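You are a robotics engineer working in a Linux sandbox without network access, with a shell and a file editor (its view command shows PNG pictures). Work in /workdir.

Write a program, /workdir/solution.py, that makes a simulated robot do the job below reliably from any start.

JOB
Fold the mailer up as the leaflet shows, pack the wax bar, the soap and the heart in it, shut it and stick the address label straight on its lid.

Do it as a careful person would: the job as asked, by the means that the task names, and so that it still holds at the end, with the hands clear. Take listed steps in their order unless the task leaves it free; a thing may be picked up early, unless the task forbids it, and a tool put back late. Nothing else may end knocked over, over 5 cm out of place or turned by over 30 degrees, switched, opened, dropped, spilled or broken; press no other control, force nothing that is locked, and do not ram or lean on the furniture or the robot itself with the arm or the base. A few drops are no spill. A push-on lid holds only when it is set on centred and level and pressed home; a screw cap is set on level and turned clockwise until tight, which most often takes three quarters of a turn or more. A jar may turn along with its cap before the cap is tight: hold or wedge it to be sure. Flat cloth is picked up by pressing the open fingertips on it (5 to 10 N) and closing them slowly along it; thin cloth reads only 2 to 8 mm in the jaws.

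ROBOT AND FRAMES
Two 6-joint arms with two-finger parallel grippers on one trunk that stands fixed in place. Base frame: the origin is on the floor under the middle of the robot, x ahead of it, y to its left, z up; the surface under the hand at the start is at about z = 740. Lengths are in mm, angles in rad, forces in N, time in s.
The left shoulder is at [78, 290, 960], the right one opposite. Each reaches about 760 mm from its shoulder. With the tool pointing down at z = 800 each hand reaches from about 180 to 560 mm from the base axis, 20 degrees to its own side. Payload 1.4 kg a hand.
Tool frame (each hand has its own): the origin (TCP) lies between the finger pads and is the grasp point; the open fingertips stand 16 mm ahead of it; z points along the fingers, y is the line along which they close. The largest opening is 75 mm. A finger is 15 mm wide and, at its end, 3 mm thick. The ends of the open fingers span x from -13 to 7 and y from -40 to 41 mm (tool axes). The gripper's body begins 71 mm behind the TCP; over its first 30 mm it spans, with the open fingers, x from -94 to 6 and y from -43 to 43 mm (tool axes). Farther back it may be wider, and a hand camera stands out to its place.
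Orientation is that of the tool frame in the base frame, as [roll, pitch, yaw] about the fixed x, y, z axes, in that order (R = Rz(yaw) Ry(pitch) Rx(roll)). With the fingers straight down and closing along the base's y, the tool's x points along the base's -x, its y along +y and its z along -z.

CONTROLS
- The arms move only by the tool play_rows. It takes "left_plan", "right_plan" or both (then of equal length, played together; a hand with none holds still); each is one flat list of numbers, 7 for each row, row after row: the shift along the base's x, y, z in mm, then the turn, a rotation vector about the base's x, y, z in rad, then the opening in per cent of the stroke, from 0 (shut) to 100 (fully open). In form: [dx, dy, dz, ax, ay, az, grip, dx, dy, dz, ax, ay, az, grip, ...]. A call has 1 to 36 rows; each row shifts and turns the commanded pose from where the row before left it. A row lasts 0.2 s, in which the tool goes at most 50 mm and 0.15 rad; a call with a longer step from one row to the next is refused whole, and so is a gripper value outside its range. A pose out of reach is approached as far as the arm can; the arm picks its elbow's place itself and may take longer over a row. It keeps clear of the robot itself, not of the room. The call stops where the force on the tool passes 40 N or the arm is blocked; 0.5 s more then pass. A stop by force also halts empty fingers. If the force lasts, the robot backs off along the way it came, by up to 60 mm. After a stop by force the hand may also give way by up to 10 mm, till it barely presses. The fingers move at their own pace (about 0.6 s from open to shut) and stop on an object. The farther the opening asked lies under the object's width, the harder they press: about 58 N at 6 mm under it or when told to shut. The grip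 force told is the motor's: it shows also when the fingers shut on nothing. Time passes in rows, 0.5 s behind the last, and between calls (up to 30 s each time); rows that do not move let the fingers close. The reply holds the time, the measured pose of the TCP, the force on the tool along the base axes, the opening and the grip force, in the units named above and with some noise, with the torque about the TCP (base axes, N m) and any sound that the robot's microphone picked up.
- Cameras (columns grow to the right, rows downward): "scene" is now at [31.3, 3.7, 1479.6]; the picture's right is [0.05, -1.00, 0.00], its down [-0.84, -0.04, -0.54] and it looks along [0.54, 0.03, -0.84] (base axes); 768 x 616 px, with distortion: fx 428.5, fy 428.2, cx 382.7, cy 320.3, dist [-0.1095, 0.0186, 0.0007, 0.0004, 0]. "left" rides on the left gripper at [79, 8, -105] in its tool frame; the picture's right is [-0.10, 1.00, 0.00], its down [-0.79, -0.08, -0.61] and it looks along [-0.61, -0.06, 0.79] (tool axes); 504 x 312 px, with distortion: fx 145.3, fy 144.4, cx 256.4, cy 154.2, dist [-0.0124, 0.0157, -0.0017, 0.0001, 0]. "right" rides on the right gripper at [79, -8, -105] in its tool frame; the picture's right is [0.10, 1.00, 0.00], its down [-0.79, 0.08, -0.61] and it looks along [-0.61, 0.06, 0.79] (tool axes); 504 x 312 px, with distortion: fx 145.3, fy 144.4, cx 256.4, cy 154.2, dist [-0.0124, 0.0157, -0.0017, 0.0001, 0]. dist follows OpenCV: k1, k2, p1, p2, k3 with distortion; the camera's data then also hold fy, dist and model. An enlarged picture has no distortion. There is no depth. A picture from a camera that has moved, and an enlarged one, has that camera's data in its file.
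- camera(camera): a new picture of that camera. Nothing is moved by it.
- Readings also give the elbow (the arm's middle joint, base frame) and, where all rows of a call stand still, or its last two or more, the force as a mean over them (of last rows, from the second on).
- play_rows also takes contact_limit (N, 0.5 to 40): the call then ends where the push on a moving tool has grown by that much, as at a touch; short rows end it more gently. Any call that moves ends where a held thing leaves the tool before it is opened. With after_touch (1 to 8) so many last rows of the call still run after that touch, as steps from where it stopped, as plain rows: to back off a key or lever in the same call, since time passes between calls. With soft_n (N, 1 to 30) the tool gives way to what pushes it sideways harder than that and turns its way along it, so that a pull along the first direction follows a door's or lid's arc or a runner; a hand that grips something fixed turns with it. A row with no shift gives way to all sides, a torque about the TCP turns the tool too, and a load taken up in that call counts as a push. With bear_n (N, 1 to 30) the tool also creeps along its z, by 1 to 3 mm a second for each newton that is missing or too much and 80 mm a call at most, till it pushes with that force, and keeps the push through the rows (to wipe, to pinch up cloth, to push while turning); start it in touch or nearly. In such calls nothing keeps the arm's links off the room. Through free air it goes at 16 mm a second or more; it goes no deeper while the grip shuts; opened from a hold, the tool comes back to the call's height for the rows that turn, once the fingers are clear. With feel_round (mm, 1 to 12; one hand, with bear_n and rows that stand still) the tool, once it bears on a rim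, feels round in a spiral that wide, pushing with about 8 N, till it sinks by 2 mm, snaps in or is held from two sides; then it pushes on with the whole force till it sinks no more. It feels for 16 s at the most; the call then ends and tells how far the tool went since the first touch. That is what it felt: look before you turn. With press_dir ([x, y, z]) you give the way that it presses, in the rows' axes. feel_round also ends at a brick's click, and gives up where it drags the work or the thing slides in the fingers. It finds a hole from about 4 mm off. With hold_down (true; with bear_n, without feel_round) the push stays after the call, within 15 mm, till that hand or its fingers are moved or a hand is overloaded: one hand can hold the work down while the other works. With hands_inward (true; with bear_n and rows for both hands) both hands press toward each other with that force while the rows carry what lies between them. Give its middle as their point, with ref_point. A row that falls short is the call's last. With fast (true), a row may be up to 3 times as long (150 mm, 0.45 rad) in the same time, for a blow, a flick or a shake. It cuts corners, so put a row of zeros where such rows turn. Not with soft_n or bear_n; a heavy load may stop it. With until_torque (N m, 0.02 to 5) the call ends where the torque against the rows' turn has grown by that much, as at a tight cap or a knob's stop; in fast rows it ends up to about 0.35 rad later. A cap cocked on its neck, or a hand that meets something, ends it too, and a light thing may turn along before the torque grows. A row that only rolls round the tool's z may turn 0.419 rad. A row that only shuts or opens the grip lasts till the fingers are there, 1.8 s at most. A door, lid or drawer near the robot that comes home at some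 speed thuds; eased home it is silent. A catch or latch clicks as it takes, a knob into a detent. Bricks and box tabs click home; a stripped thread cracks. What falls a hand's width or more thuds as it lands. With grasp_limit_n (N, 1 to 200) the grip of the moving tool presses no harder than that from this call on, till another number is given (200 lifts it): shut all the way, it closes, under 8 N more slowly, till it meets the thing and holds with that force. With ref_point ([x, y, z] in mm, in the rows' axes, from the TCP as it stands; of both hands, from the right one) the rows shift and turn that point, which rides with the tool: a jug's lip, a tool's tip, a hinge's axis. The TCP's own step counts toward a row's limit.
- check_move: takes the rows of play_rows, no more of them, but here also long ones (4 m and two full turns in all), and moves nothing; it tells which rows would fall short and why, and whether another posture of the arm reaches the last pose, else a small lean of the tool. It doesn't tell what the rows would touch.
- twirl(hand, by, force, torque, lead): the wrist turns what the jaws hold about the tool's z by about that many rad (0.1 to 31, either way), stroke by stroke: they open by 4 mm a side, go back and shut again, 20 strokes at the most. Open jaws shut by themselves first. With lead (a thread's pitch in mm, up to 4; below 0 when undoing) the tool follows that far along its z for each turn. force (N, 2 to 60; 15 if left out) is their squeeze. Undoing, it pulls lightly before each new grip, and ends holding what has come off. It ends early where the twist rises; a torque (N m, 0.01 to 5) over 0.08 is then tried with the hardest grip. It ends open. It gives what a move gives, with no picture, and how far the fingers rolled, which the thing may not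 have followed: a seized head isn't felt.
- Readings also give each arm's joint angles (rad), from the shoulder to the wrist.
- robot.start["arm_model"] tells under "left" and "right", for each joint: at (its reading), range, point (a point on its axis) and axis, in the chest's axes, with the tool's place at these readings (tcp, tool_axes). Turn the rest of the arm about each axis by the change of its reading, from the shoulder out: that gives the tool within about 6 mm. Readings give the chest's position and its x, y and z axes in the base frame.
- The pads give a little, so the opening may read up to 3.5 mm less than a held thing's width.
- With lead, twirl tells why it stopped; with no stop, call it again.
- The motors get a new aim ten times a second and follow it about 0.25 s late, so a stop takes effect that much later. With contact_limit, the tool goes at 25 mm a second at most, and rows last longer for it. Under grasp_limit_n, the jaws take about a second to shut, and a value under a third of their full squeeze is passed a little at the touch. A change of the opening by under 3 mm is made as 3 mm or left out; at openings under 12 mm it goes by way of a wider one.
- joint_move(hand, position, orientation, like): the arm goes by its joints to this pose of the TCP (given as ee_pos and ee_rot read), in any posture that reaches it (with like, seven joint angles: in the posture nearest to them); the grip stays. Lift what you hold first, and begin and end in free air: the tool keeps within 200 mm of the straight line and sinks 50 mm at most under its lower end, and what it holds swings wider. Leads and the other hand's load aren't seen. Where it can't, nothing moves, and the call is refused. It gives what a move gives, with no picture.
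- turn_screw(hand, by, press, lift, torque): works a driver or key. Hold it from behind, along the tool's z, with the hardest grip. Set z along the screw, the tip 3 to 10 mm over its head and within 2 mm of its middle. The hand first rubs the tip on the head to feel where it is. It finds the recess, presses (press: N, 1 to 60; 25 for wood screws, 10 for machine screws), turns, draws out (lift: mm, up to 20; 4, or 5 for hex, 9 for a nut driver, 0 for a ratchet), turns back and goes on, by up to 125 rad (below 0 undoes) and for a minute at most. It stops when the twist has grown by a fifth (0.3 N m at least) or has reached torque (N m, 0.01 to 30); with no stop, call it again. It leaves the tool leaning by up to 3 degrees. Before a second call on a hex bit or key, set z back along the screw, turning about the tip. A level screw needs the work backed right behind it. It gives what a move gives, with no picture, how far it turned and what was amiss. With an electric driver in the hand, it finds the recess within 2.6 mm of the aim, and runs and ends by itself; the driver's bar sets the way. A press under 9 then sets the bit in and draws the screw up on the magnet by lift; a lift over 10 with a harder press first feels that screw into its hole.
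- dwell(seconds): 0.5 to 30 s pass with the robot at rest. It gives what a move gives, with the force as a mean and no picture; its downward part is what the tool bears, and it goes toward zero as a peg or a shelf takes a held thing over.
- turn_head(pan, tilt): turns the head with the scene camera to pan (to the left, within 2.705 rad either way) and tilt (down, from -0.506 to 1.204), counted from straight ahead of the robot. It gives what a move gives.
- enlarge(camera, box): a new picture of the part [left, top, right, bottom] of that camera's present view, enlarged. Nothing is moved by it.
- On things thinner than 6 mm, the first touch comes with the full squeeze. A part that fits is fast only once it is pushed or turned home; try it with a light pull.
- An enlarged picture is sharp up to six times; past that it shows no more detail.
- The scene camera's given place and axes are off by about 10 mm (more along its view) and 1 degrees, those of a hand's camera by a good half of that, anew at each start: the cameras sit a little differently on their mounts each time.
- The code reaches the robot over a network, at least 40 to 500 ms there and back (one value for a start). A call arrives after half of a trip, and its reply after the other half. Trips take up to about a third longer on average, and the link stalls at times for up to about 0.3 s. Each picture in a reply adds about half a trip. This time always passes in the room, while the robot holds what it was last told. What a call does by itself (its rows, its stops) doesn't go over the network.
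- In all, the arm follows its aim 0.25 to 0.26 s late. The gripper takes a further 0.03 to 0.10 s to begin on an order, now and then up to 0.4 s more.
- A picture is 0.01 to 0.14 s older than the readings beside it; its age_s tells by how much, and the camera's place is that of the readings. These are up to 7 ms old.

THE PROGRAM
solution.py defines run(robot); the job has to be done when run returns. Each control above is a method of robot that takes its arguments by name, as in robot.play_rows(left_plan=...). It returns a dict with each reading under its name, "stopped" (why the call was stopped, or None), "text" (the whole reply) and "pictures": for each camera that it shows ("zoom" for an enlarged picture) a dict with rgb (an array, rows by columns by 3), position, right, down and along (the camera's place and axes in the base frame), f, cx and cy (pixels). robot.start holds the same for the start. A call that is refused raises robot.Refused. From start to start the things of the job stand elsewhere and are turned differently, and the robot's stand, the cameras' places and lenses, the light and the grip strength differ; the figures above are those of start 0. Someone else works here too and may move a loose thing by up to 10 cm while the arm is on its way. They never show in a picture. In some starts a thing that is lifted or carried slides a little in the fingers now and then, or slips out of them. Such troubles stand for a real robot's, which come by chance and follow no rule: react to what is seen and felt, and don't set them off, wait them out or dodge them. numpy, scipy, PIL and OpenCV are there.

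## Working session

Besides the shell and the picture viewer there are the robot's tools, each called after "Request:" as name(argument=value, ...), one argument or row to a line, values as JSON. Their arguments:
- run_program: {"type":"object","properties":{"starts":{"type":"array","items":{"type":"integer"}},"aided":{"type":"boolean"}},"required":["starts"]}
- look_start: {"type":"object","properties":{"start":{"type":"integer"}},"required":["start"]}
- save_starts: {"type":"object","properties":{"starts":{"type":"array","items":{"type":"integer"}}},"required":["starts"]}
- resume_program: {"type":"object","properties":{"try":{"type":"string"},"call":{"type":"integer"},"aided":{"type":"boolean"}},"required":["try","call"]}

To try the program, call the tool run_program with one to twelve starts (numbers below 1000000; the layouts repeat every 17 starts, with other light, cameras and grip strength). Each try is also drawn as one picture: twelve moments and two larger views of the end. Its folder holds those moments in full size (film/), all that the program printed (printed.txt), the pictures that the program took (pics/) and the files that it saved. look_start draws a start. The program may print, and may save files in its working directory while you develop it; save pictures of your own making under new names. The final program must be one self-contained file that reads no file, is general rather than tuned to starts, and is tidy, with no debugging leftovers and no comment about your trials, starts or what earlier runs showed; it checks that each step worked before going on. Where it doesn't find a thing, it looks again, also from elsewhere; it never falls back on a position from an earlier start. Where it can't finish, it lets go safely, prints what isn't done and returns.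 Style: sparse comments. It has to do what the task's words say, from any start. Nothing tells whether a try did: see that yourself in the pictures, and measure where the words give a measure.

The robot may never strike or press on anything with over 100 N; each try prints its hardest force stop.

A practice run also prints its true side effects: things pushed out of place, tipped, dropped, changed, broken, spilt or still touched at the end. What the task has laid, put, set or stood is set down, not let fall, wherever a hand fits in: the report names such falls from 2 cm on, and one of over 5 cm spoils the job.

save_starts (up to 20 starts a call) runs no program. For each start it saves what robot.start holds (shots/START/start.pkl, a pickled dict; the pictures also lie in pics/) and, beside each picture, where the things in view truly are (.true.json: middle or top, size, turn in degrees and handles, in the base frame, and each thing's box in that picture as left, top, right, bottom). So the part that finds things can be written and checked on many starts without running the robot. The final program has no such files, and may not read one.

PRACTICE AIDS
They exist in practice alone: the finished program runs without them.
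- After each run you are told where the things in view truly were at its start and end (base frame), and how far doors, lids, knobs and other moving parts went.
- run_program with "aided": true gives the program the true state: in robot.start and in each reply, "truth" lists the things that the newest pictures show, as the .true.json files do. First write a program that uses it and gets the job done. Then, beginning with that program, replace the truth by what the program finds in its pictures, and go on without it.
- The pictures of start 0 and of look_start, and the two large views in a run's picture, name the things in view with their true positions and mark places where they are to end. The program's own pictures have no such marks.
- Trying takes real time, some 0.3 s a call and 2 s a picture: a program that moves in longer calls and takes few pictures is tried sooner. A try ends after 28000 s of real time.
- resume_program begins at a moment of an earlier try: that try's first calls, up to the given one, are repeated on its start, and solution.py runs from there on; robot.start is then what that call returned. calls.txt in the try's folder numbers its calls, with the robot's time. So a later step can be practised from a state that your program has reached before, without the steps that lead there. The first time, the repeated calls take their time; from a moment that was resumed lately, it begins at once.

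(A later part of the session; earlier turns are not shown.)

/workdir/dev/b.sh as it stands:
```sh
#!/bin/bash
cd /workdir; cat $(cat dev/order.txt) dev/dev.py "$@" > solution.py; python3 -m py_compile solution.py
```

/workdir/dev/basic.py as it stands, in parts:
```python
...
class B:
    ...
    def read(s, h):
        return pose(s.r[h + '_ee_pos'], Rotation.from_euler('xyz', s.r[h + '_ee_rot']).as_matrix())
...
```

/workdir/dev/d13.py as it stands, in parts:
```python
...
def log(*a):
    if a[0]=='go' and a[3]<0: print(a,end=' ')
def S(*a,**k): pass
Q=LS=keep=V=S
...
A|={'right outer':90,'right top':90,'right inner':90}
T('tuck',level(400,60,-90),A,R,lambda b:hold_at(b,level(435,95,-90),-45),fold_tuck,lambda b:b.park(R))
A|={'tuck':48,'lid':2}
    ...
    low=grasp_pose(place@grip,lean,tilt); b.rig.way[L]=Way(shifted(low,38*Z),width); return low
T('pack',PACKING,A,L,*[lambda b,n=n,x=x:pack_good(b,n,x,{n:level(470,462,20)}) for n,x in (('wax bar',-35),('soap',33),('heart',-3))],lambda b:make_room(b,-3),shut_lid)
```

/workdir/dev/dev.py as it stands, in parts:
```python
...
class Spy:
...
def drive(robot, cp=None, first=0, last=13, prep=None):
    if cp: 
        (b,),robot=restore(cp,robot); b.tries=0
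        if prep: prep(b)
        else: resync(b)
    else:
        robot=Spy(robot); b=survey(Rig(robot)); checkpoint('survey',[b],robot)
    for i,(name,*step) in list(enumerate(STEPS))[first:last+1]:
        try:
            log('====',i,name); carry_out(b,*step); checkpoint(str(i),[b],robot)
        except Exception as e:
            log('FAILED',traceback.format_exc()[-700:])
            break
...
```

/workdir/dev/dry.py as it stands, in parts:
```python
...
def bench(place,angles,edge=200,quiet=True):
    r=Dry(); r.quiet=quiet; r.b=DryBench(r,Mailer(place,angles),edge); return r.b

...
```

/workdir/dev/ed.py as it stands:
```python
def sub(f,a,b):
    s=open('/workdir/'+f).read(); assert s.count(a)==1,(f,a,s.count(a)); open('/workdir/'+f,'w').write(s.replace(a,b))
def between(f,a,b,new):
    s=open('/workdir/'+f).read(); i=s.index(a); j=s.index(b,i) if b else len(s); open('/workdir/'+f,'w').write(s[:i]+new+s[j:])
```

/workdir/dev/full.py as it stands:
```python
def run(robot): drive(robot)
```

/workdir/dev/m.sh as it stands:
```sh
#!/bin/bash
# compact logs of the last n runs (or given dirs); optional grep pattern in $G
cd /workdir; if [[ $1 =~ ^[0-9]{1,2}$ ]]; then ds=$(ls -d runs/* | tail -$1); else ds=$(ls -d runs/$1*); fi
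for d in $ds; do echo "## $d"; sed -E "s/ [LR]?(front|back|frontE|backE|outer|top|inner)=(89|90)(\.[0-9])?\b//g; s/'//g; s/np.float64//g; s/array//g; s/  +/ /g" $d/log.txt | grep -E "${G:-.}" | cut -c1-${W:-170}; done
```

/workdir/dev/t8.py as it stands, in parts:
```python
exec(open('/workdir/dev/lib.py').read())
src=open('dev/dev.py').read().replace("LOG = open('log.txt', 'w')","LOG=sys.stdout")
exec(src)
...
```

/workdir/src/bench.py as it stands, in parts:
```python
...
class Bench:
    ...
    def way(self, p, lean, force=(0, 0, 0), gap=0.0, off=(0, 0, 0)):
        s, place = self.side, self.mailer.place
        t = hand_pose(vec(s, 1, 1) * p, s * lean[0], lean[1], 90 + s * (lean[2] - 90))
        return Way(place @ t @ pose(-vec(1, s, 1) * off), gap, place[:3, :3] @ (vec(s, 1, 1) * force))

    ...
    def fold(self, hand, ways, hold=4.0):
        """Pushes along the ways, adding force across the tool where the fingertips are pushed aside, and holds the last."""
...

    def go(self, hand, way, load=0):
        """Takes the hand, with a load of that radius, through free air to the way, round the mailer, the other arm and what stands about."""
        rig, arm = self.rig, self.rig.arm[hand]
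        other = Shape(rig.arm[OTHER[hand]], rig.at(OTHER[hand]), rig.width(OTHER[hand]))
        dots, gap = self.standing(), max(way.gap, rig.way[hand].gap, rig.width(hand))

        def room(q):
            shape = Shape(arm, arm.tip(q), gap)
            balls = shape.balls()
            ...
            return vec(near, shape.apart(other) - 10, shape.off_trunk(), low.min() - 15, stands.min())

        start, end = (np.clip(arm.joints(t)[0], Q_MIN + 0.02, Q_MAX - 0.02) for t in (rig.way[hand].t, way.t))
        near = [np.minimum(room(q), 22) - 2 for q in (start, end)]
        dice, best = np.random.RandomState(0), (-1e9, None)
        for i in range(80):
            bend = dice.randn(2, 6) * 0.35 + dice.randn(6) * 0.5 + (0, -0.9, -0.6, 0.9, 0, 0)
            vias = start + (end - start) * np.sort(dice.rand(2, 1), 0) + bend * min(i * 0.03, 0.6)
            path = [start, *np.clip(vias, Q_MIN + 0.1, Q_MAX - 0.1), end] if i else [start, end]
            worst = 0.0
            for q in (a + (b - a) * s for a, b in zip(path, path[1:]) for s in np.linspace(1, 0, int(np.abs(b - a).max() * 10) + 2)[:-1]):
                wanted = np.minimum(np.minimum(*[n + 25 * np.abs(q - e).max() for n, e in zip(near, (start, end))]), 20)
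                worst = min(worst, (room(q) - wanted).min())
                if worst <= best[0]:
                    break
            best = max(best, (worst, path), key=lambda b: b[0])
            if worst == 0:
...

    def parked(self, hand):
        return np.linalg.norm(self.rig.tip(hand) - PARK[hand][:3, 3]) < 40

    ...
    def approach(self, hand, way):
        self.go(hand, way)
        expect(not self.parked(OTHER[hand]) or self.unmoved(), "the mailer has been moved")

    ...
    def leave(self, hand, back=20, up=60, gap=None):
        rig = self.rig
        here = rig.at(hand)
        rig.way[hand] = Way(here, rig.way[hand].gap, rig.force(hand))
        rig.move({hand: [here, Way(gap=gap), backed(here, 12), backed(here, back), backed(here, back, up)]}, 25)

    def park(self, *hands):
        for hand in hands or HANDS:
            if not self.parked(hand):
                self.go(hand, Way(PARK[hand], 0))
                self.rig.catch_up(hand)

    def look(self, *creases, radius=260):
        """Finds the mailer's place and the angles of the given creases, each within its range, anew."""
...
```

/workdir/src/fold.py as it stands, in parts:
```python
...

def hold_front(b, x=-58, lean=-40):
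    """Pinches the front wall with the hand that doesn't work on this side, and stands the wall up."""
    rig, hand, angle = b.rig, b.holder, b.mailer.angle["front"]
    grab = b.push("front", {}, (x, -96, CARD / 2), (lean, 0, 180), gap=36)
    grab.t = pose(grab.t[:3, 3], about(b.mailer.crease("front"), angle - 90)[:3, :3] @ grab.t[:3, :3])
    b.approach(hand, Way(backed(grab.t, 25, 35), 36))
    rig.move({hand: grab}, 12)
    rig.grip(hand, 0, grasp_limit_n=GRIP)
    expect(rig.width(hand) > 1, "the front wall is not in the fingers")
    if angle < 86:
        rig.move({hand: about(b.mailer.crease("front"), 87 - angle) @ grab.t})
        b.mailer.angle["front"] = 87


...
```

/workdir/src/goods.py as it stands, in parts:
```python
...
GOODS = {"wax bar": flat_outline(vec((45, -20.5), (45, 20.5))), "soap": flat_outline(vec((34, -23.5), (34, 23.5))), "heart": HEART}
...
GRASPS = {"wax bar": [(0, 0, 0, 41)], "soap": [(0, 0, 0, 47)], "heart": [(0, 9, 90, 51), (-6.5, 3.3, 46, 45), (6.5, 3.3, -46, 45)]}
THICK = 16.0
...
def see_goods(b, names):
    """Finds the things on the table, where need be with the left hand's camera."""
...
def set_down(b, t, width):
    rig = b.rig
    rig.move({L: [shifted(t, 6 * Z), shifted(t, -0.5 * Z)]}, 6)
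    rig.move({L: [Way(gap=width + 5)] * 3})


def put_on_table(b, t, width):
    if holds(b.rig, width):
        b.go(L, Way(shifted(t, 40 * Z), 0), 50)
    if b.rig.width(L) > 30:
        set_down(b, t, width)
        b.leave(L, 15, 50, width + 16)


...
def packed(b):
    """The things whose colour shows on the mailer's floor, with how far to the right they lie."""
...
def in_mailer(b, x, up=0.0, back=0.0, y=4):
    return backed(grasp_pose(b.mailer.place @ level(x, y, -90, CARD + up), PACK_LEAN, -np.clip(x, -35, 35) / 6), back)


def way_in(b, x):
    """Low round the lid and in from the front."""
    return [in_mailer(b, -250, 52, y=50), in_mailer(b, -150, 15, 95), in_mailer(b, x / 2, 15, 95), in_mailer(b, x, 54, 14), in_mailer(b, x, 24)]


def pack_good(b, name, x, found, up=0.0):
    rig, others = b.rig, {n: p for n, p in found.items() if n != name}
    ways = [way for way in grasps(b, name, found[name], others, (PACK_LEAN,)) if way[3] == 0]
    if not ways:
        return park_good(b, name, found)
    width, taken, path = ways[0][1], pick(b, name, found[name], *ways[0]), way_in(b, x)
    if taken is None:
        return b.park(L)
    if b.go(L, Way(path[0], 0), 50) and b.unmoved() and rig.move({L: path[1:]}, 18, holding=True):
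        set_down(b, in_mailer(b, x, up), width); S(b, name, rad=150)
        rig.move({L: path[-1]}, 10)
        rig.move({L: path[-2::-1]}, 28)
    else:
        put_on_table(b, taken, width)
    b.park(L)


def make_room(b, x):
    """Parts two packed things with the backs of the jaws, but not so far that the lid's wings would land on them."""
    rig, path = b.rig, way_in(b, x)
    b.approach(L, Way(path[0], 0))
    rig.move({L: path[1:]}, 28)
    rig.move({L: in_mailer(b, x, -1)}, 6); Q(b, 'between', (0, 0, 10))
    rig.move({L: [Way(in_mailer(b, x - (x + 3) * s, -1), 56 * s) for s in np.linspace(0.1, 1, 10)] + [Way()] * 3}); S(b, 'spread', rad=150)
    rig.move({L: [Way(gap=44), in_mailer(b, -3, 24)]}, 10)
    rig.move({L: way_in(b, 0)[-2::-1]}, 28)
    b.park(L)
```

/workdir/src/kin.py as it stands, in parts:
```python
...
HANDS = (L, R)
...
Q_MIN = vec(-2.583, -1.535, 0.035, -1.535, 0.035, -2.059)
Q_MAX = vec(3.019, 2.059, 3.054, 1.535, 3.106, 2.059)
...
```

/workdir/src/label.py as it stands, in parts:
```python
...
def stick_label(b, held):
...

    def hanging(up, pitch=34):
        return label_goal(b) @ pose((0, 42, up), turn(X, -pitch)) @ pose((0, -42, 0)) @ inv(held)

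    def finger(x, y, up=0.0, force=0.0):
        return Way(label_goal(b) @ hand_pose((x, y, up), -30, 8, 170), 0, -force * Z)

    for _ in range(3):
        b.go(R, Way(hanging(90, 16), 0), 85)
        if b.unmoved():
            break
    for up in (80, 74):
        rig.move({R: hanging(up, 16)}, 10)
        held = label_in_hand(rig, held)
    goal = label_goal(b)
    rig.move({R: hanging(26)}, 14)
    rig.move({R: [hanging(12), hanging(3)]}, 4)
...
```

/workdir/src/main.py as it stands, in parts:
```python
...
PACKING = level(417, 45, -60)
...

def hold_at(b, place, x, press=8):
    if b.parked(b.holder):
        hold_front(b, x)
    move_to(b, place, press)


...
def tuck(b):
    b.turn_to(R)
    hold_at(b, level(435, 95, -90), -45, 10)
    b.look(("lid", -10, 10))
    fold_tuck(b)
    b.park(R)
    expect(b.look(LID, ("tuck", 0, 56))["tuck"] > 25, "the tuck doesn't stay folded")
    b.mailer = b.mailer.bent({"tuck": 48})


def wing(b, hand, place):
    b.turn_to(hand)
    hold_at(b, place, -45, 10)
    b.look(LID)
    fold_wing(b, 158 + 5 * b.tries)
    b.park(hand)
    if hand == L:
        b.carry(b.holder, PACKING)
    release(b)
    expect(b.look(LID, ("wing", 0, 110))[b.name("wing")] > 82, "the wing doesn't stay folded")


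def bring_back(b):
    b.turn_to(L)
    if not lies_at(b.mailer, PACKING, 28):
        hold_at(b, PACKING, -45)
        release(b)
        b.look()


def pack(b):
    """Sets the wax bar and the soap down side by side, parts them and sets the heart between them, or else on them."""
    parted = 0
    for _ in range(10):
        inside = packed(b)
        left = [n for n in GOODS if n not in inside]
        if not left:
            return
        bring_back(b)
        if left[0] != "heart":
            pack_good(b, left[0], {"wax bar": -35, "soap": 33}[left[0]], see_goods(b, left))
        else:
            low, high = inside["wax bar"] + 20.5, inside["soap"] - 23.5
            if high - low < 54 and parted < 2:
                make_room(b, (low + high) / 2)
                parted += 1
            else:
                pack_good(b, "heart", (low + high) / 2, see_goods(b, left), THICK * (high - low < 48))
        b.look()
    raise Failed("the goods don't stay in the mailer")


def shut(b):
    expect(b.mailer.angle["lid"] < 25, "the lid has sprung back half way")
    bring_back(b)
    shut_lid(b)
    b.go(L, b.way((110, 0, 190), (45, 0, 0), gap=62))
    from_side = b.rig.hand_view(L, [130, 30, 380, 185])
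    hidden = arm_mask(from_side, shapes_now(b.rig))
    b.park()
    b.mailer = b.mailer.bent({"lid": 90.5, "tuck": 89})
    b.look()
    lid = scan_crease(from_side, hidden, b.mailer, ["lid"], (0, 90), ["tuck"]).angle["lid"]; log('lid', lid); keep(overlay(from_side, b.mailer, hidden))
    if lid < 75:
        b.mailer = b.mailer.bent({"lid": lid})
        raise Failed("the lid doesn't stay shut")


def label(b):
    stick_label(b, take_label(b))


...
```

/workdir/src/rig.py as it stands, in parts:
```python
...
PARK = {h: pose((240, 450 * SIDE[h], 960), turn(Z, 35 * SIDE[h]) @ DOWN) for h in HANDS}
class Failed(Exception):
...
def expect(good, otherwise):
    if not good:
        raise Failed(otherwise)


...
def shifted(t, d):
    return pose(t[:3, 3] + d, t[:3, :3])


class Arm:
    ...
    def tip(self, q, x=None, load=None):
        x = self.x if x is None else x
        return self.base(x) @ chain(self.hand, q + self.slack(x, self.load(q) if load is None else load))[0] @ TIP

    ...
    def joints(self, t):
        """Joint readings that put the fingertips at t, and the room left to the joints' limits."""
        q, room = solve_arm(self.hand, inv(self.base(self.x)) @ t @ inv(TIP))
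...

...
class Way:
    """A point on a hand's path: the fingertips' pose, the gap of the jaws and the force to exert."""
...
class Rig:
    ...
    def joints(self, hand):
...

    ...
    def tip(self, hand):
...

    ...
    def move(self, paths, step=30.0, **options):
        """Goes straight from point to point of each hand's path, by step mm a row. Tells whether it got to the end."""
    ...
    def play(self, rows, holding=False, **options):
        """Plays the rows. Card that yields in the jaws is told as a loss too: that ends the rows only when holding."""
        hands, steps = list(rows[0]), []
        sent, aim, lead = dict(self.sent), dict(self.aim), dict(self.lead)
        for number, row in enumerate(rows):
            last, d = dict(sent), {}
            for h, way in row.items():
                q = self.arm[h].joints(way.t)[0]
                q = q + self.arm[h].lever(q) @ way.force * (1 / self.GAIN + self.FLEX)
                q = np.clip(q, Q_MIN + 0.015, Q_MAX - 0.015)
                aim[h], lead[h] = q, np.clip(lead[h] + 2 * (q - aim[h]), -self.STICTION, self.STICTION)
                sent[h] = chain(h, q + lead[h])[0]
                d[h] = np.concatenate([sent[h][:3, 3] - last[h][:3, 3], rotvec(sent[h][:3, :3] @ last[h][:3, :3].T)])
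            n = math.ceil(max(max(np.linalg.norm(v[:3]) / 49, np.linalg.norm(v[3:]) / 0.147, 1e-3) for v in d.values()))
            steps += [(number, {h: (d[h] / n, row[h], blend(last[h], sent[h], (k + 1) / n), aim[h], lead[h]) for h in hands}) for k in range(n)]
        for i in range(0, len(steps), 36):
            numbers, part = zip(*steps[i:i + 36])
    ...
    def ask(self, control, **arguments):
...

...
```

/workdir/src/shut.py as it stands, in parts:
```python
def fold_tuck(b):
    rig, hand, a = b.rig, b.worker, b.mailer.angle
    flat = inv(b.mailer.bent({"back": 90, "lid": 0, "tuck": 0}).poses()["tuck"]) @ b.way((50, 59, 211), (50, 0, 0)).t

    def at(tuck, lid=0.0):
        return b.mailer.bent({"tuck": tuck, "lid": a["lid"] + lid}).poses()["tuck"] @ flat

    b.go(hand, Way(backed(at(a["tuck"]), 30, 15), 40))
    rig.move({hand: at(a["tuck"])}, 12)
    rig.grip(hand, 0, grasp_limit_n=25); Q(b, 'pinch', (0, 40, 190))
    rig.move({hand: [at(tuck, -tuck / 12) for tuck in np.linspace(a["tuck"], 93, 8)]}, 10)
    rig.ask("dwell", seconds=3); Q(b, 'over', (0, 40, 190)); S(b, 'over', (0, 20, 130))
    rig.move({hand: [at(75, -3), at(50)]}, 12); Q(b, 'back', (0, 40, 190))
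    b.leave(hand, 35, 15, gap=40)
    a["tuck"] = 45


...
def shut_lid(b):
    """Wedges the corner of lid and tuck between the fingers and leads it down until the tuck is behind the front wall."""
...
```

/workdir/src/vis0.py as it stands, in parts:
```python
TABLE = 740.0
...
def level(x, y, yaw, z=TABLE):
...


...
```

```bash
cd /workdir; W=190 dev/m.sh 077_start29 | sed -n '/==== 10 /,/==== 11 /p' | tail -22; grep -h "spread\|between" runs/077*/log.txt | cut -c1-90; grep -h "^good" runs/077*/log.txt | awk '{print $2,$3,$4}' | sort -k1,1 -k2,2n | awk '{print}' | sed -n '1,400p' | python3 -c "
import sys,collections,re
d=collections.defaultdict(list)
for l in sys.stdin:
    m=re.match(r'(wax bar|soap|heart) ([0-9.]+)',l); d[m[1]].append(float(m[2]))
for k,v in d.items(): print(k,sorted(v)[:8],max(v))"
```

```text
492 snap 58 
look 0.56 [416.7 46.7 -59.9] lid=-2.1 tuck=48.0 Lwing=89.2 Ltop=85.4 Linner=85.3 Rwing=86.9 
packed {wax bar: (554, ([-37.2, 7.4])), soap: (489, ([28.9, -2. ])), heart: (0, 0)}
look 0.56 [416.7 46.7 -59.9] lid=-2.1 tuck=48.0 Lwing=89.2 Ltop=85.4 Linner=85.3 Rwing=86.9 
502 between L[-8.3 6.6 7.4] e[-2.7 -0.7 -0.6] f[-0. 0.5 0.3] g0.0
503 spread L[-4.4 7.1 7.3] e[-1.4 -0.1 -0.6] f[0.1 0.5 0.3] g56.1 R[ 338.5 -404.3 218.6] e[-2.6 -2.3 -1.4] f[0. 0.1 1.3] g0.0
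504 snap 62 @=(420, 39, 741, -62, 0)
look 0.53 [417.5 46.1 -60.0] lid=-2.1 tuck=48.0 Lwing=89.2 Ltop=85.4 Linner=85.3 Rwing=86.9 
packed {wax bar: (587, ([-58.9, 8.3])), soap: (537, ([53.5, 0.5])), heart: (0, 0)}
good heart 1.3 (([578.7, 326. ]), -75)
good heart 1.68 (([631.2, 339.5]), -78)
look 0.52 [417.4 46.1 -59.9] lid=-2.1 tuck=48.0 Lwing=89.2 Ltop=85.4 Linner=85.3 Rwing=86.9 
packed {wax bar: (584, ([-58.9, 8.5])), soap: (539, ([53.5, 0.3])), heart: (0, 0)}
good heart 1.34 (([631.2, 338. ]), -78)
good heart 1.47 (([631.2, 339.5]), -75)
look 0.54 [417.4 46.1 -59.9] lid=-2.1 tuck=48.0 Lwing=89.2 Ltop=85.4 Linner=85.3 Rwing=86.9 
528 heart L[-7.4 6.5 7.7] e[-3.2 -0.8 -0.7] f[0.1 0.5 0.2] g56.1 R[ 337.8 -404.5 218.6] e[-2.6 -2.4 -1.4] f[0.1 0.1 1.3] g0.0
529 snap 72 
look 0.53 [417.4 46.1 -59.9] lid=-2.1 tuck=48.0 Lwing=89.2 Ltop=85.4 Linner=85.3 Rwing=86.9 
packed {wax bar: (585, ([-58.7, 8.6])), soap: (536, ([53.4, 0.5])), heart: (338, ([-4.9, -1.2]))}
CHECKPOINT 10 call 534 t 1010.3 cpu 69
==== 11 shutting the lid
532 between  L[-0.2  7.9  6.7] e[ 1.2  0.7 -1. ] f[ 0.  -0.2  0.5] g0.0
533 spread L[-1.1  8.2  7.5] e[ 1.9  0.9 -0.3] f[-0.2 -0.2  0.4] g56.5 R[ 339.4 -401.7  21
527 between  L[-5.1  7.   8.3] e[-1.1 -0.3  0.4] f[-0.1  0.2 -0.1] g0.0
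528 spread L[-4.5  6.5  7.1] e[-1.5 -0.8 -0.7] f[-0.3  0.2  0.4] g56.0 R[ 340.2 -401.7  21
519 between  L[-4.5 10.1  8.6] e[-0.9  2.8  0.7] f[0.1 0.1 0.2] g0.0
520 spread L[-3.1  8.8  6.8] e[-0.1  1.5 -1.1] f[-0.4 -0.5  0.9] g56.0 R[ 338.5 -402.4  21
502 between  L[-8.3  6.6  7.4] e[-2.7 -0.7 -0.6] f[-0.   0.5  0.3] g0.0
503 spread L[-4.4  7.1  7.3] e[-1.4 -0.1 -0.6] f[0.1 0.5 0.3] g56.1 R[ 338.5 -404.3  218.6
527 between  L[-2.3  6.9  8.1] e[ 0.2 -0.3  0.2] f[ 0.2  0.2 -0.3] g0.0
528 spread L[-3.2  7.7  6.7] e[-0.2  0.4 -1.2] f[ 0.2 -0.   0.4] g56.1 R[ 344.8 -394.5  21
heart [1.06, 1.06, 1.19, 1.2, 1.22, 1.22, 1.22, 1.23] 1.68
soap [0.55, 0.69, 0.7, 0.7, 0.71, 0.72, 0.73, 0.73] 0.91
wax bar [0.53, 0.54, 0.54, 0.55, 0.7, 0.7, 0.74, 0.78] 0.96
```

```bash
cd /workdir; cat > /tmp/p.py <<'EOF'
exec(open('dev/ed.py').read())
sub('src/bench.py','    def go(self, hand, way, load=0):','    def bring(self, hand, way, load=0):')
sub('src/bench.py','*np.clip(vias, Q_MIN + 0.1, Q_MAX - 0.1), end]','*np.clip(vias, Q_MIN + (0.1, 0.1, 0.5, 0.1, 0.3, 0.1), Q_MAX - (0.1, 0.1, 0.1, 0.15, 0.3, 0.1)), end]')
sub('src/bench.py','''    def parked(self, hand):''','''    def go(self, hand, way):
        self.bring(hand, way)
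        expect(not self.rig.reply["stopped"] and np.linalg.norm(self.rig.tip(hand) - way.t[:3, 3]) < 25, "an arm was held up on its way")

    def parked(self, hand):''')
sub('src/bench.py','''        for hand in hands or HANDS:
            if not self.parked(hand):
                self.go(hand, Way(PARK[hand], 0))
''','''        for hand in (hands or HANDS) * 3:
            if not self.parked(hand):
                self.bring(hand, Way(PARK[hand], 0))
''')
sub('src/goods.py','b.go(L, Way(shifted(t, 40 * Z), 0), 50)','b.bring(L, Way(shifted(t, 40 * Z), 0), 50)')
sub('src/goods.py','b.go(L, Way(path[0], 0), 50)','b.bring(L, Way(path[0], 0), 50)')
sub('src/label.py','b.go(R, Way(hanging(90, 16), 0), 85)','b.bring(R, Way(hanging(90, 16), 0), 85)')
sub('src/main.py','''def hold_at(b, place, x, press=8):
    if b.parked(b.holder):
        hold_front(b, x)''','''def hold_at(b, place, x, press=8, lean=-40):
    if b.parked(b.holder):
        hold_front(b, x, lean)''')
sub('src/fold.py','def hold_front(b, x=-58, lean=-40):','def hold_front(b, x, lean):')
sub('src/main.py','hold_at(b, level(435, 95, -90), -45, 10)','hold_at(b, level(435, 95, -90), -45, 10, -46)')
sub('src/main.py','hold_at(b, place, -45, 10)','hold_at(b, place, -45, 10, -46)')
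sub('src/main.py','hold_at(b, PACKING, -45)','hold_at(b, PACKING, -45, 8, -46)')
between('src/main.py','def pack(b):','def shut(b):','''def pack(b):
    """Sets the wax bar and the soap down side by side, parts them and sets the heart between them, or else on them."""
    parted = drawn = 0
    for _ in range(12):
        inside = packed(b)
        left = [n for n in GOODS if n not in inside]
        astray = [x for n, x in inside.items() if abs(x) + GRASPS[n][0][3] / 2 > 80]
        if not left and (not astray or drawn == 2):
            return
        bring_back(b)
        if not left:
            draw_in(b, astray[0])
            drawn += 1
        elif left[0] != "heart":
            pack_good(b, left[0], {"wax bar": -35, "soap": 33}[left[0]], see_goods(b, left))
        else:
            low, high = inside["wax bar"] + 20.5, inside["soap"] - 23.5
            if high - low < 52 and parted < 2:
                make_room(b, (low + high) / 2, 47 + 6 * parted + EXTRA[0])
                parted += 1
            else:
                pack_good(b, "heart", (low + high) / 2, see_goods(b, left), THICK if high - low < 48 else 7)
        b.look()
    raise Failed("the goods don't stay in the mailer")


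''')
between('src/goods.py','def make_room(b, x):','def shutXXX','') if False else None
s=open('src/goods.py').read(); s=s[:s.index('def make_room')]+'''def make_room(b, x, gap):
    """Parts two packed things with the backs of the jaws."""
    rig, path = b.rig, way_in(b, x)
    b.approach(L, Way(path[0], 0))
    rig.move({L: path[1:]}, 28)
    rig.move({L: in_mailer(b, x, -1)}, 6); Q(b, 'between', (0, 0, 10))
    rig.move({L: [Way(in_mailer(b, x - (x + 4) * s, -1), gap * s) for s in np.linspace(0.1, 1, 10)] + [Way()] * 3}); S(b, 'spread', rad=150)
    rig.move({L: [Way(gap=gap - 12), in_mailer(b, -4, 24)]}, 10)
    rig.move({L: way_in(b, 0)[-2::-1]}, 28)
    b.park(L)


def draw_in(b, x):
    """Draws a packed thing out of the way of the lid's wing, with a finger on its top."""
    rig, side = b.rig, np.sign(x)
    path, inward = way_in(b, side * min(abs(x) - 14, 48)), -side * b.mailer.place[:3, 0]
    top = shifted(path[-1], -16 * Z)
    b.approach(L, Way(path[0], 0))
    rig.move({L: path[1:]}, 28)
    rig.move({L: [top, Way(force=-3 * Z), Way(shifted(top, 10 * inward), 0, 1.5 * inward - 3 * Z), Way(force=-Z)]}, 4); Q(b, 'drawn', (0, 0, 10))
    rig.move({L: way_in(b, 35 * side)[::-1]}, 20)
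    b.park(L)
'''
open('src/goods.py','w').write(s)
sub('src/goods.py','rig.move({L: [Way(gap=width + 5)] * 3})','rig.move({L: [Way(gap=width + 5)] * 3})')
sub('src/shut.py','''    rig.ask("dwell", seconds=3)
    b.leave(hand); Q(b, 'off', (0, -50, 60))''','''    rig.ask("dwell", seconds=3)
    height = rig.tip(hand)[2] - TABLE
    b.leave(hand); Q(b, 'off', (0, -50, 60))
    return height < 60''')
sub('src/main.py','    shut_lid(b)\n','    down = shut_lid(b)\n')
sub('src/main.py','    if lid < 75:','    if lid < 75 or not down:')
sub('src/rig.py','''                q = self.arm[h].joints(way.t)[0]
''','''                q = self.arm[h].joints(way.t)[0]; low_room(self, h, way.t)
''')
open('dev/dev.py','a').write('''
EXTRA=[0]; _low={}
def low_room(rig,h,t):
    q,room=rig.arm[h].joints(t)
    if room<0.06 and room<_low.get((rig.robot.n,h),1)-0.03: _low[rig.robot.n,h]=room; log('  LOWROOM',rig.robot.n+1,h,room,np.degrees(q).round())
''')
sub('dev/dev.py',"        robot=Spy(robot); b=survey","        EXTRA[0]=12*(int(robot.start['left_ee_pos'][0]*10)%3==0); log('EXTRA',EXTRA[0])\n        robot=Spy(robot); b=survey")
EOF
python3 /tmp/p.py; cat dev/ed.py; sed -i 's/lambda b:make_room(b,-3),/lambda b:make_room(b,-3,47),lambda b:draw_in(b,61),lambda b:draw_in(b,-62),/; s/,-45),fold/,-45,10,-46),fold/g; s/^Dry.catch_up=.*/Dry.catch_up=lambda s,h: None; Dry.reply={"stopped":None}/' dev/d13.py; python3 dev/d13.py 'tuck|wing|pack|ears'
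```

```text
def sub(f,a,b):
    s=open('/workdir/'+f).read(); assert s.count(a)==1,(f,a,s.count(a)); open('/workdir/'+f,'w').write(s.replace(a,b))
def between(f,a,b,new):
    s=open('/workdir/'+f).read(); i=s.index(a); j=s.index(b,i) if b else len(s); open('/workdir/'+f,'w').write(s[:i]+new+s[j:])
earsR 0 : L:front -8
earsR 1 : R:tuck -17, R:right wing -13, R table -8, R:right inner -6, R:lid -6, R:right front ear -4, L:front -4, R:right back ear -4
earsR 2 : L:front -4
earsL 0 : R:front -8, R:right front ear -0
earsL 1 : L:left front ear -4, R:front -4, L:left wing -4, L:left back ear -4, L table -1, L:left inner -1
earsL 2 : R:front -4
tuck 0 : L:front -4
tuck 1 : R:tuck -7, L:front -4
tuck 2 : L:front -4
wingR 0 : L:front -4
wingR 1 : L:front -4, R:right wing -4, R:tuck -3
wingR 2 : L:front -4
wingL 0 : R:front -4
wingL 1 : R:front -4, L:left wing -4, L:tuck -3
wingL 2 : R:front -4
pack 0 : 
pack 1 : 
pack 2 : 
pack 3 : 
pack 4 : L:right wing -6
pack 5 : L:left wing -5
pack 6 : L:tuck -18, L:lid -6
```

```bash
cd /workdir; sed -i 's/min(abs(x) - 14, 48)/min(abs(x) - 12, 47)/' src/goods.py
dev/b.sh dev/full.py
```

```text
(no output)
```

Request:
run_program(
  starts=[17,20,22,23,26,27,30,50,36,38,45,49],
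  aided=true,
)

```text
start 17: the program ran to its end; ended at 1090 s after 565 calls; force stops 0; side effects: none; picture: runs/078_start17/film.png
truly, at the start (base frame, mm): mailer middle [479.0, -118.0, 741.0], turned -10.0 degrees; wax bar middle [322.0, 362.0, 748.0], turned 64.0 degrees; mailer inside top [480.0, -114.0, 743.0], turned -10.0 degrees; soap middle [368.0, 249.0, 748.0], turned 149.0 degrees; heart middle [612.0, 395.0, 748.0], turned 148.0 degrees; address label middle [460.0, -385.0, 815.0], turned -90.0 degrees; mailer left lid wing middle [402.0, 79.0, 741.0], turned to 0.0 degrees (shut 90.0, open 0.0); label feeder middle [501.0, -385.0, 777.0], turned -90.0 degrees; mailer tuck flap middle [526.0, 142.0, 741.0], turned to -0.0 degrees (shut 90.0, open 0.0); mailer left back ear middle [376.0, -9.0, 741.0], turned to 0.0 degrees (shut 90.0, open 0.0); mailer lid middle [511.0, 59.0, 741.0], turned to -0.0 degrees (shut 90.0, open 0.0); mailer back wall middle [495.0, -29.0, 741.0], turned to -0.0 degrees (shut 90.0, open 0.0); mailer left inner wall middle [283.0, -83.0, 741.0], turned to 0.0 degrees (shut 90.0, open 0.0); mailer left wall top middle [317.0, -89.0, 741.0], turned to 0.0 degrees (shut 90.0, open 0.0); mailer left outer wall middle [351.0, -95.0, 741.0], turned to -0.0 degrees (shut 90.0, open 0.0); mailer left front ear middle [344.0, -184.0, 741.0], turned to -0.0 degrees (shut 90.0, open 0.0)
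truly, at the end (base frame, mm): mailer middle [418.0, 54.0, 741.0], turned -58.0 degrees; mailer inside top [422.0, 56.0, 743.0], turned -58.0 degrees; soap middle [452.0, -2.0, 751.0], turned -149.0 degrees; heart middle [428.0, 55.0, 751.0], turned 127.0 degrees; address label middle [460.0, -385.0, 815.0], turned -90.0 degrees; label feeder middle [501.0, -385.0, 777.0], turned -90.0 degrees; mailer left wall top middle [368.0, 135.0, 804.0], turned to 91.9 degrees (shut 90.0, open 0.0); mailer left outer wall middle [366.0, 137.0, 773.0], turned to 89.6 degrees (shut 90.0, open 0.0); mailer left lid wing middle [370.0, 127.0, 791.0], turned to 89.0 degrees (shut 90.0, open 0.0); mailer left inner wall middle [370.0, 131.0, 773.0], turned to 87.5 degrees (shut 90.0, open 0.0); mailer left front ear middle [340.0, 117.0, 772.0], turned to 89.5 degrees (shut 90.0, open 0.0)
truly, parts that move: mailer left lid wing turns from 90 (shut) to 0 (open) degrees: 0 at the start, 0 to 153.6 on the way, 89 at the end; mailer tuck flap turns from 90 (shut) to 0 (open) degrees: -0 at the start, -1 to 127.1 on the way, 97.7 at the end; mailer left back ear turns from 90 (shut) to 0 (open) degrees: 0 at the start, -52.3 to 159 on the way, 89.5 at the end; mailer lid turns from 90 (shut) to 0 (open) degrees: -0 at the start, -8.1 to 80.4 on the way, 80.2 at the end; mailer back wall turns from 90 (shut) to 0 (open) degrees: -0 at the start, -0 to 153.3 on the way, 90.7 at the end; mailer left inner wall turns from 90 (shut) to 0 (open) degrees: 0 at the start, 0 to 104 on the way, 87.5 at the end; mailer left wall top turns from 90 (shut) to 0 (open) degrees: 0 at the start, 0 to 95.8 on the way, 91.9 at the end; mailer left outer wall turns from 90 (shut) to 0 (open) degrees: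 -0 at the start, -0 to 90.6 on the way, 89.6 at the end
Trouble: the lid doesn't stay shut
Trouble: the lid has sprung back half way
Trouble: the lid has sprung back half way
Trouble: the lid has sprung back half way

start 20: the program ran to its end; ended at 1184 s after 613 calls; force stops 0; side effects: none; picture: runs/078_start20/film.png
truly, at the start (base frame, mm): mailer middle [431.0, -85.0, 741.0], turned -134.0 degrees; wax bar middle [366.0, 154.0, 748.0], turned -45.0 degrees; mailer inside top [434.0, -88.0, 743.0], turned -134.0 degrees; soap middle [351.0, 308.0, 748.0], turned 121.0 degrees; heart middle [606.0, 190.0, 748.0], turned 165.0 degrees; address label middle [513.0, -461.0, 815.0], turned -53.0 degrees; mailer right outer wall middle [340.0, -178.0, 741.0], turned to -0.0 degrees (shut 90.0, open 0.0); mailer right back ear middle [410.0, -234.0, 741.0], turned to 0.0 degrees (shut 90.0, open 0.0); mailer right wall top middle [316.0, -202.0, 741.0], turned to 0.0 degrees (shut 90.0, open 0.0); mailer right inner wall middle [292.0, -227.0, 741.0], turned to 0.0 degrees (shut 90.0, open 0.0); mailer back wall middle [496.0, -148.0, 741.0], turned to -0.0 degrees (shut 90.0, open 0.0); mailer right front ear middle [283.0, -109.0, 741.0], turned to -0.0 degrees (shut 90.0, open 0.0); mailer right lid wing middle [482.0, -290.0, 741.0], turned to 0.0 degrees (shut 90.0, open 0.0); mailer front wall middle [367.0, -22.0, 741.0], turned to 0.0 degrees (shut 90.0, open 0.0); mailer lid middle [559.0, -211.0, 741.0], turned to -0.0 degrees (shut 90.0, open 0.0); mailer left back ear middle [580.0, -61.0, 741.0], turned to 0.0 degrees (shut 90.0, open 0.0)
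truly, at the end (base frame, mm): mailer middle [416.0, 46.0, 741.0], turned -60.0 degrees; mailer inside top [419.0, 48.0, 743.0], turned -60.0 degrees; heart middle [403.0, 41.0, 751.0], turned -63.0 degrees; address label middle [427.0, 29.0, 804.0], turned -60.0 degrees; label feeder middle [546.0, -436.0, 777.0], turned -53.0 degrees; mailer left wall top middle [368.0, 128.0, 804.0], turned to 91.3 degrees (shut 90.0, open 0.0); mailer left outer wall middle [366.0, 131.0, 773.0], turned to 89.6 degrees (shut 90.0, open 0.0); mailer left back ear middle [396.0, 144.0, 771.0], turned to 89.5 degrees (shut 90.0, open 0.0); mailer left inner wall middle [370.0, 125.0, 773.0], turned to 88.1 degrees (shut 90.0, open 0.0); mailer left lid wing middle [372.0, 122.0, 779.0], turned to 89.1 degrees (shut 90.0, open 0.0); mailer left front ear middle [339.0, 112.0, 772.0], turned to 89.5 degrees (shut 90.0, open 0.0)
truly, parts that move: mailer right outer wall turns from 90 (shut) to 0 (open) degrees: -0 at the start, -0 to 90.4 on the way, 89.6 at the end; mailer right back ear turns from 90 (shut) to 0 (open) degrees: 0 at the start, -22.6 to 156.8 on the way, 89.5 at the end; mailer right wall top turns from 90 (shut) to 0 (open) degrees: 0 at the start, 0 to 99.5 on the way, 92.6 at the end; mailer right inner wall turns from 90 (shut) to 0 (open) degrees: 0 at the start, 0 to 104.4 on the way, 86.7 at the end; mailer back wall turns from 90 (shut) to 0 (open) degrees: -0 at the start, -0 to 152 on the way, 91.2 at the end; mailer right front ear turns from 90 (shut) to 0 (open) degrees: -0 at the start, -3 to 162.1 on the way, 89.5 at the end; mailer right lid wing turns from 90 (shut) to 0 (open) degrees: 0 at the start, 0 to 147.4 on the way, 89 at the end; mailer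 front wall turns from 90 (shut) to 0 (open) degrees: 0 at the start, 0 to 136 on the way, 89.2 at the end

start 22: the program ran to its end; ended at 1425 s after 625 calls; force stops 0; side effects: none; picture: runs/078_start22/film.png
truly, at the start (base frame, mm): mailer middle [488.0, -163.0, 741.0], turned -131.0 degrees; wax bar middle [506.0, 145.0, 748.0], turned 171.0 degrees; mailer inside top [491.0, -166.0, 743.0], turned -131.0 degrees; soap middle [401.0, 175.0, 748.0], turned 46.0 degrees; heart middle [485.0, 307.0, 748.0], turned 180.0 degrees; address label middle [353.0, -499.0, 815.0], turned -85.0 degrees; mailer right front ear middle [341.0, -196.0, 741.0], turned to -0.0 degrees (shut 90.0, open 0.0); mailer front wall middle [420.0, -104.0, 741.0], turned to 0.0 degrees (shut 90.0, open 0.0); mailer right outer wall middle [403.0, -261.0, 741.0], turned to -0.0 degrees (shut 90.0, open 0.0); mailer right wall top middle [380.0, -287.0, 741.0], turned to 0.0 degrees (shut 90.0, open 0.0); mailer right inner wall middle [357.0, -313.0, 741.0], turned to 0.0 degrees (shut 90.0, open 0.0); mailer right back ear middle [476.0, -313.0, 741.0], turned to 0.0 degrees (shut 90.0, open 0.0); mailer back wall middle [556.0, -222.0, 741.0], turned to -0.0 degrees (shut 90.0, open 0.0); mailer left front ear middle [500.0, -13.0, 741.0], turned to -0.0 degrees (shut 90.0, open 0.0); mailer left outer wall middle [573.0, -65.0, 741.0], turned to -0.0 degrees (shut 90.0, open 0.0); mailer left wall top middle [596.0, -38.0, 741.0], turned to 0.0 degrees (shut 90.0, open 0.0)
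truly, at the end (base frame, mm): mailer middle [429.0, 49.0, 741.0], turned -59.0 degrees; wax bar middle [403.0, 99.0, 751.0], turned -155.0 degrees; mailer inside top [433.0, 51.0, 743.0], turned -59.0 degrees; soap middle [456.0, 8.0, 751.0], turned 36.0 degrees; heart middle [438.0, 58.0, 751.0], turned 119.0 degrees; address label middle [442.0, 33.0, 804.0], turned -59.0 degrees; label feeder middle [394.0, -495.0, 777.0], turned -85.0 degrees; mailer left wall top middle [380.0, 130.0, 804.0], turned to 90.9 degrees (shut 90.0, open 0.0); mailer left outer wall middle [378.0, 133.0, 773.0], turned to 89.6 degrees (shut 90.0, open 0.0); mailer left back ear middle [407.0, 147.0, 771.0], turned to 89.5 degrees (shut 90.0, open 0.0); mailer left inner wall middle [382.0, 127.0, 773.0], turned to 88.4 degrees (shut 90.0, open 0.0); mailer left lid wing middle [384.0, 124.0, 779.0], turned to 89.4 degrees (shut 90.0, open 0.0); mailer left front ear middle [352.0, 113.0, 772.0], turned to 89.5 degrees (shut 90.0, open 0.0)
truly, parts that move: mailer right front ear turns from 90 (shut) to 0 (open) degrees: -0 at the start, -3 to 159.7 on the way, 89.5 at the end; mailer front wall turns from 90 (shut) to 0 (open) degrees: 0 at the start, 0 to 136 on the way, 89.2 at the end; mailer right outer wall turns from 90 (shut) to 0 (open) degrees: -0 at the start, -0 to 90.5 on the way, 89.6 at the end; mailer right wall top turns from 90 (shut) to 0 (open) degrees: 0 at the start, 0 to 99.4 on the way, 92.1 at the end; mailer right inner wall turns from 90 (shut) to 0 (open) degrees: 0 at the start, 0 to 103.4 on the way, 87.2 at the end; mailer right back ear turns from 90 (shut) to 0 (open) degrees: 0 at the start, -21.9 to 157.9 on the way, 89.5 at the end; mailer back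 wall turns from 90 (shut) to 0 (open) degrees: -0 at the start, -0 to 151.2 on the way, 91.2 at the end; mailer left front ear turns from 90 (shut) to 0 (open) degrees: -0 at the start, -3 to 167.8 on the way, 89.5 at the end

start 23: the program ran to its end; ended at 1557 s after 673 calls; force stops 1, the hardest at 40 N; side effects: none; picture: runs/078_start23/film.png
truly, at the start (base frame, mm): mailer middle [511.0, -165.0, 741.0], turned -28.0 degrees; wax bar middle [430.0, 254.0, 748.0], turned -119.0 degrees; mailer inside top [512.0, -161.0, 743.0], turned -28.0 degrees; soap middle [452.0, 426.0, 748.0], turned 150.0 degrees; heart middle [585.0, 244.0, 748.0], turned 115.0 degrees; address label middle [503.0, -386.0, 815.0], turned -93.0 degrees; label feeder middle [544.0, -389.0, 777.0], turned -93.0 degrees; mailer front wall middle [469.0, -244.0, 741.0], turned to 0.0 degrees (shut 90.0, open 0.0); mailer right front ear middle [576.0, -300.0, 741.0], turned to -0.0 degrees (shut 90.0, open 0.0); mailer left front ear middle [362.0, -187.0, 741.0], turned to -0.0 degrees (shut 90.0, open 0.0)
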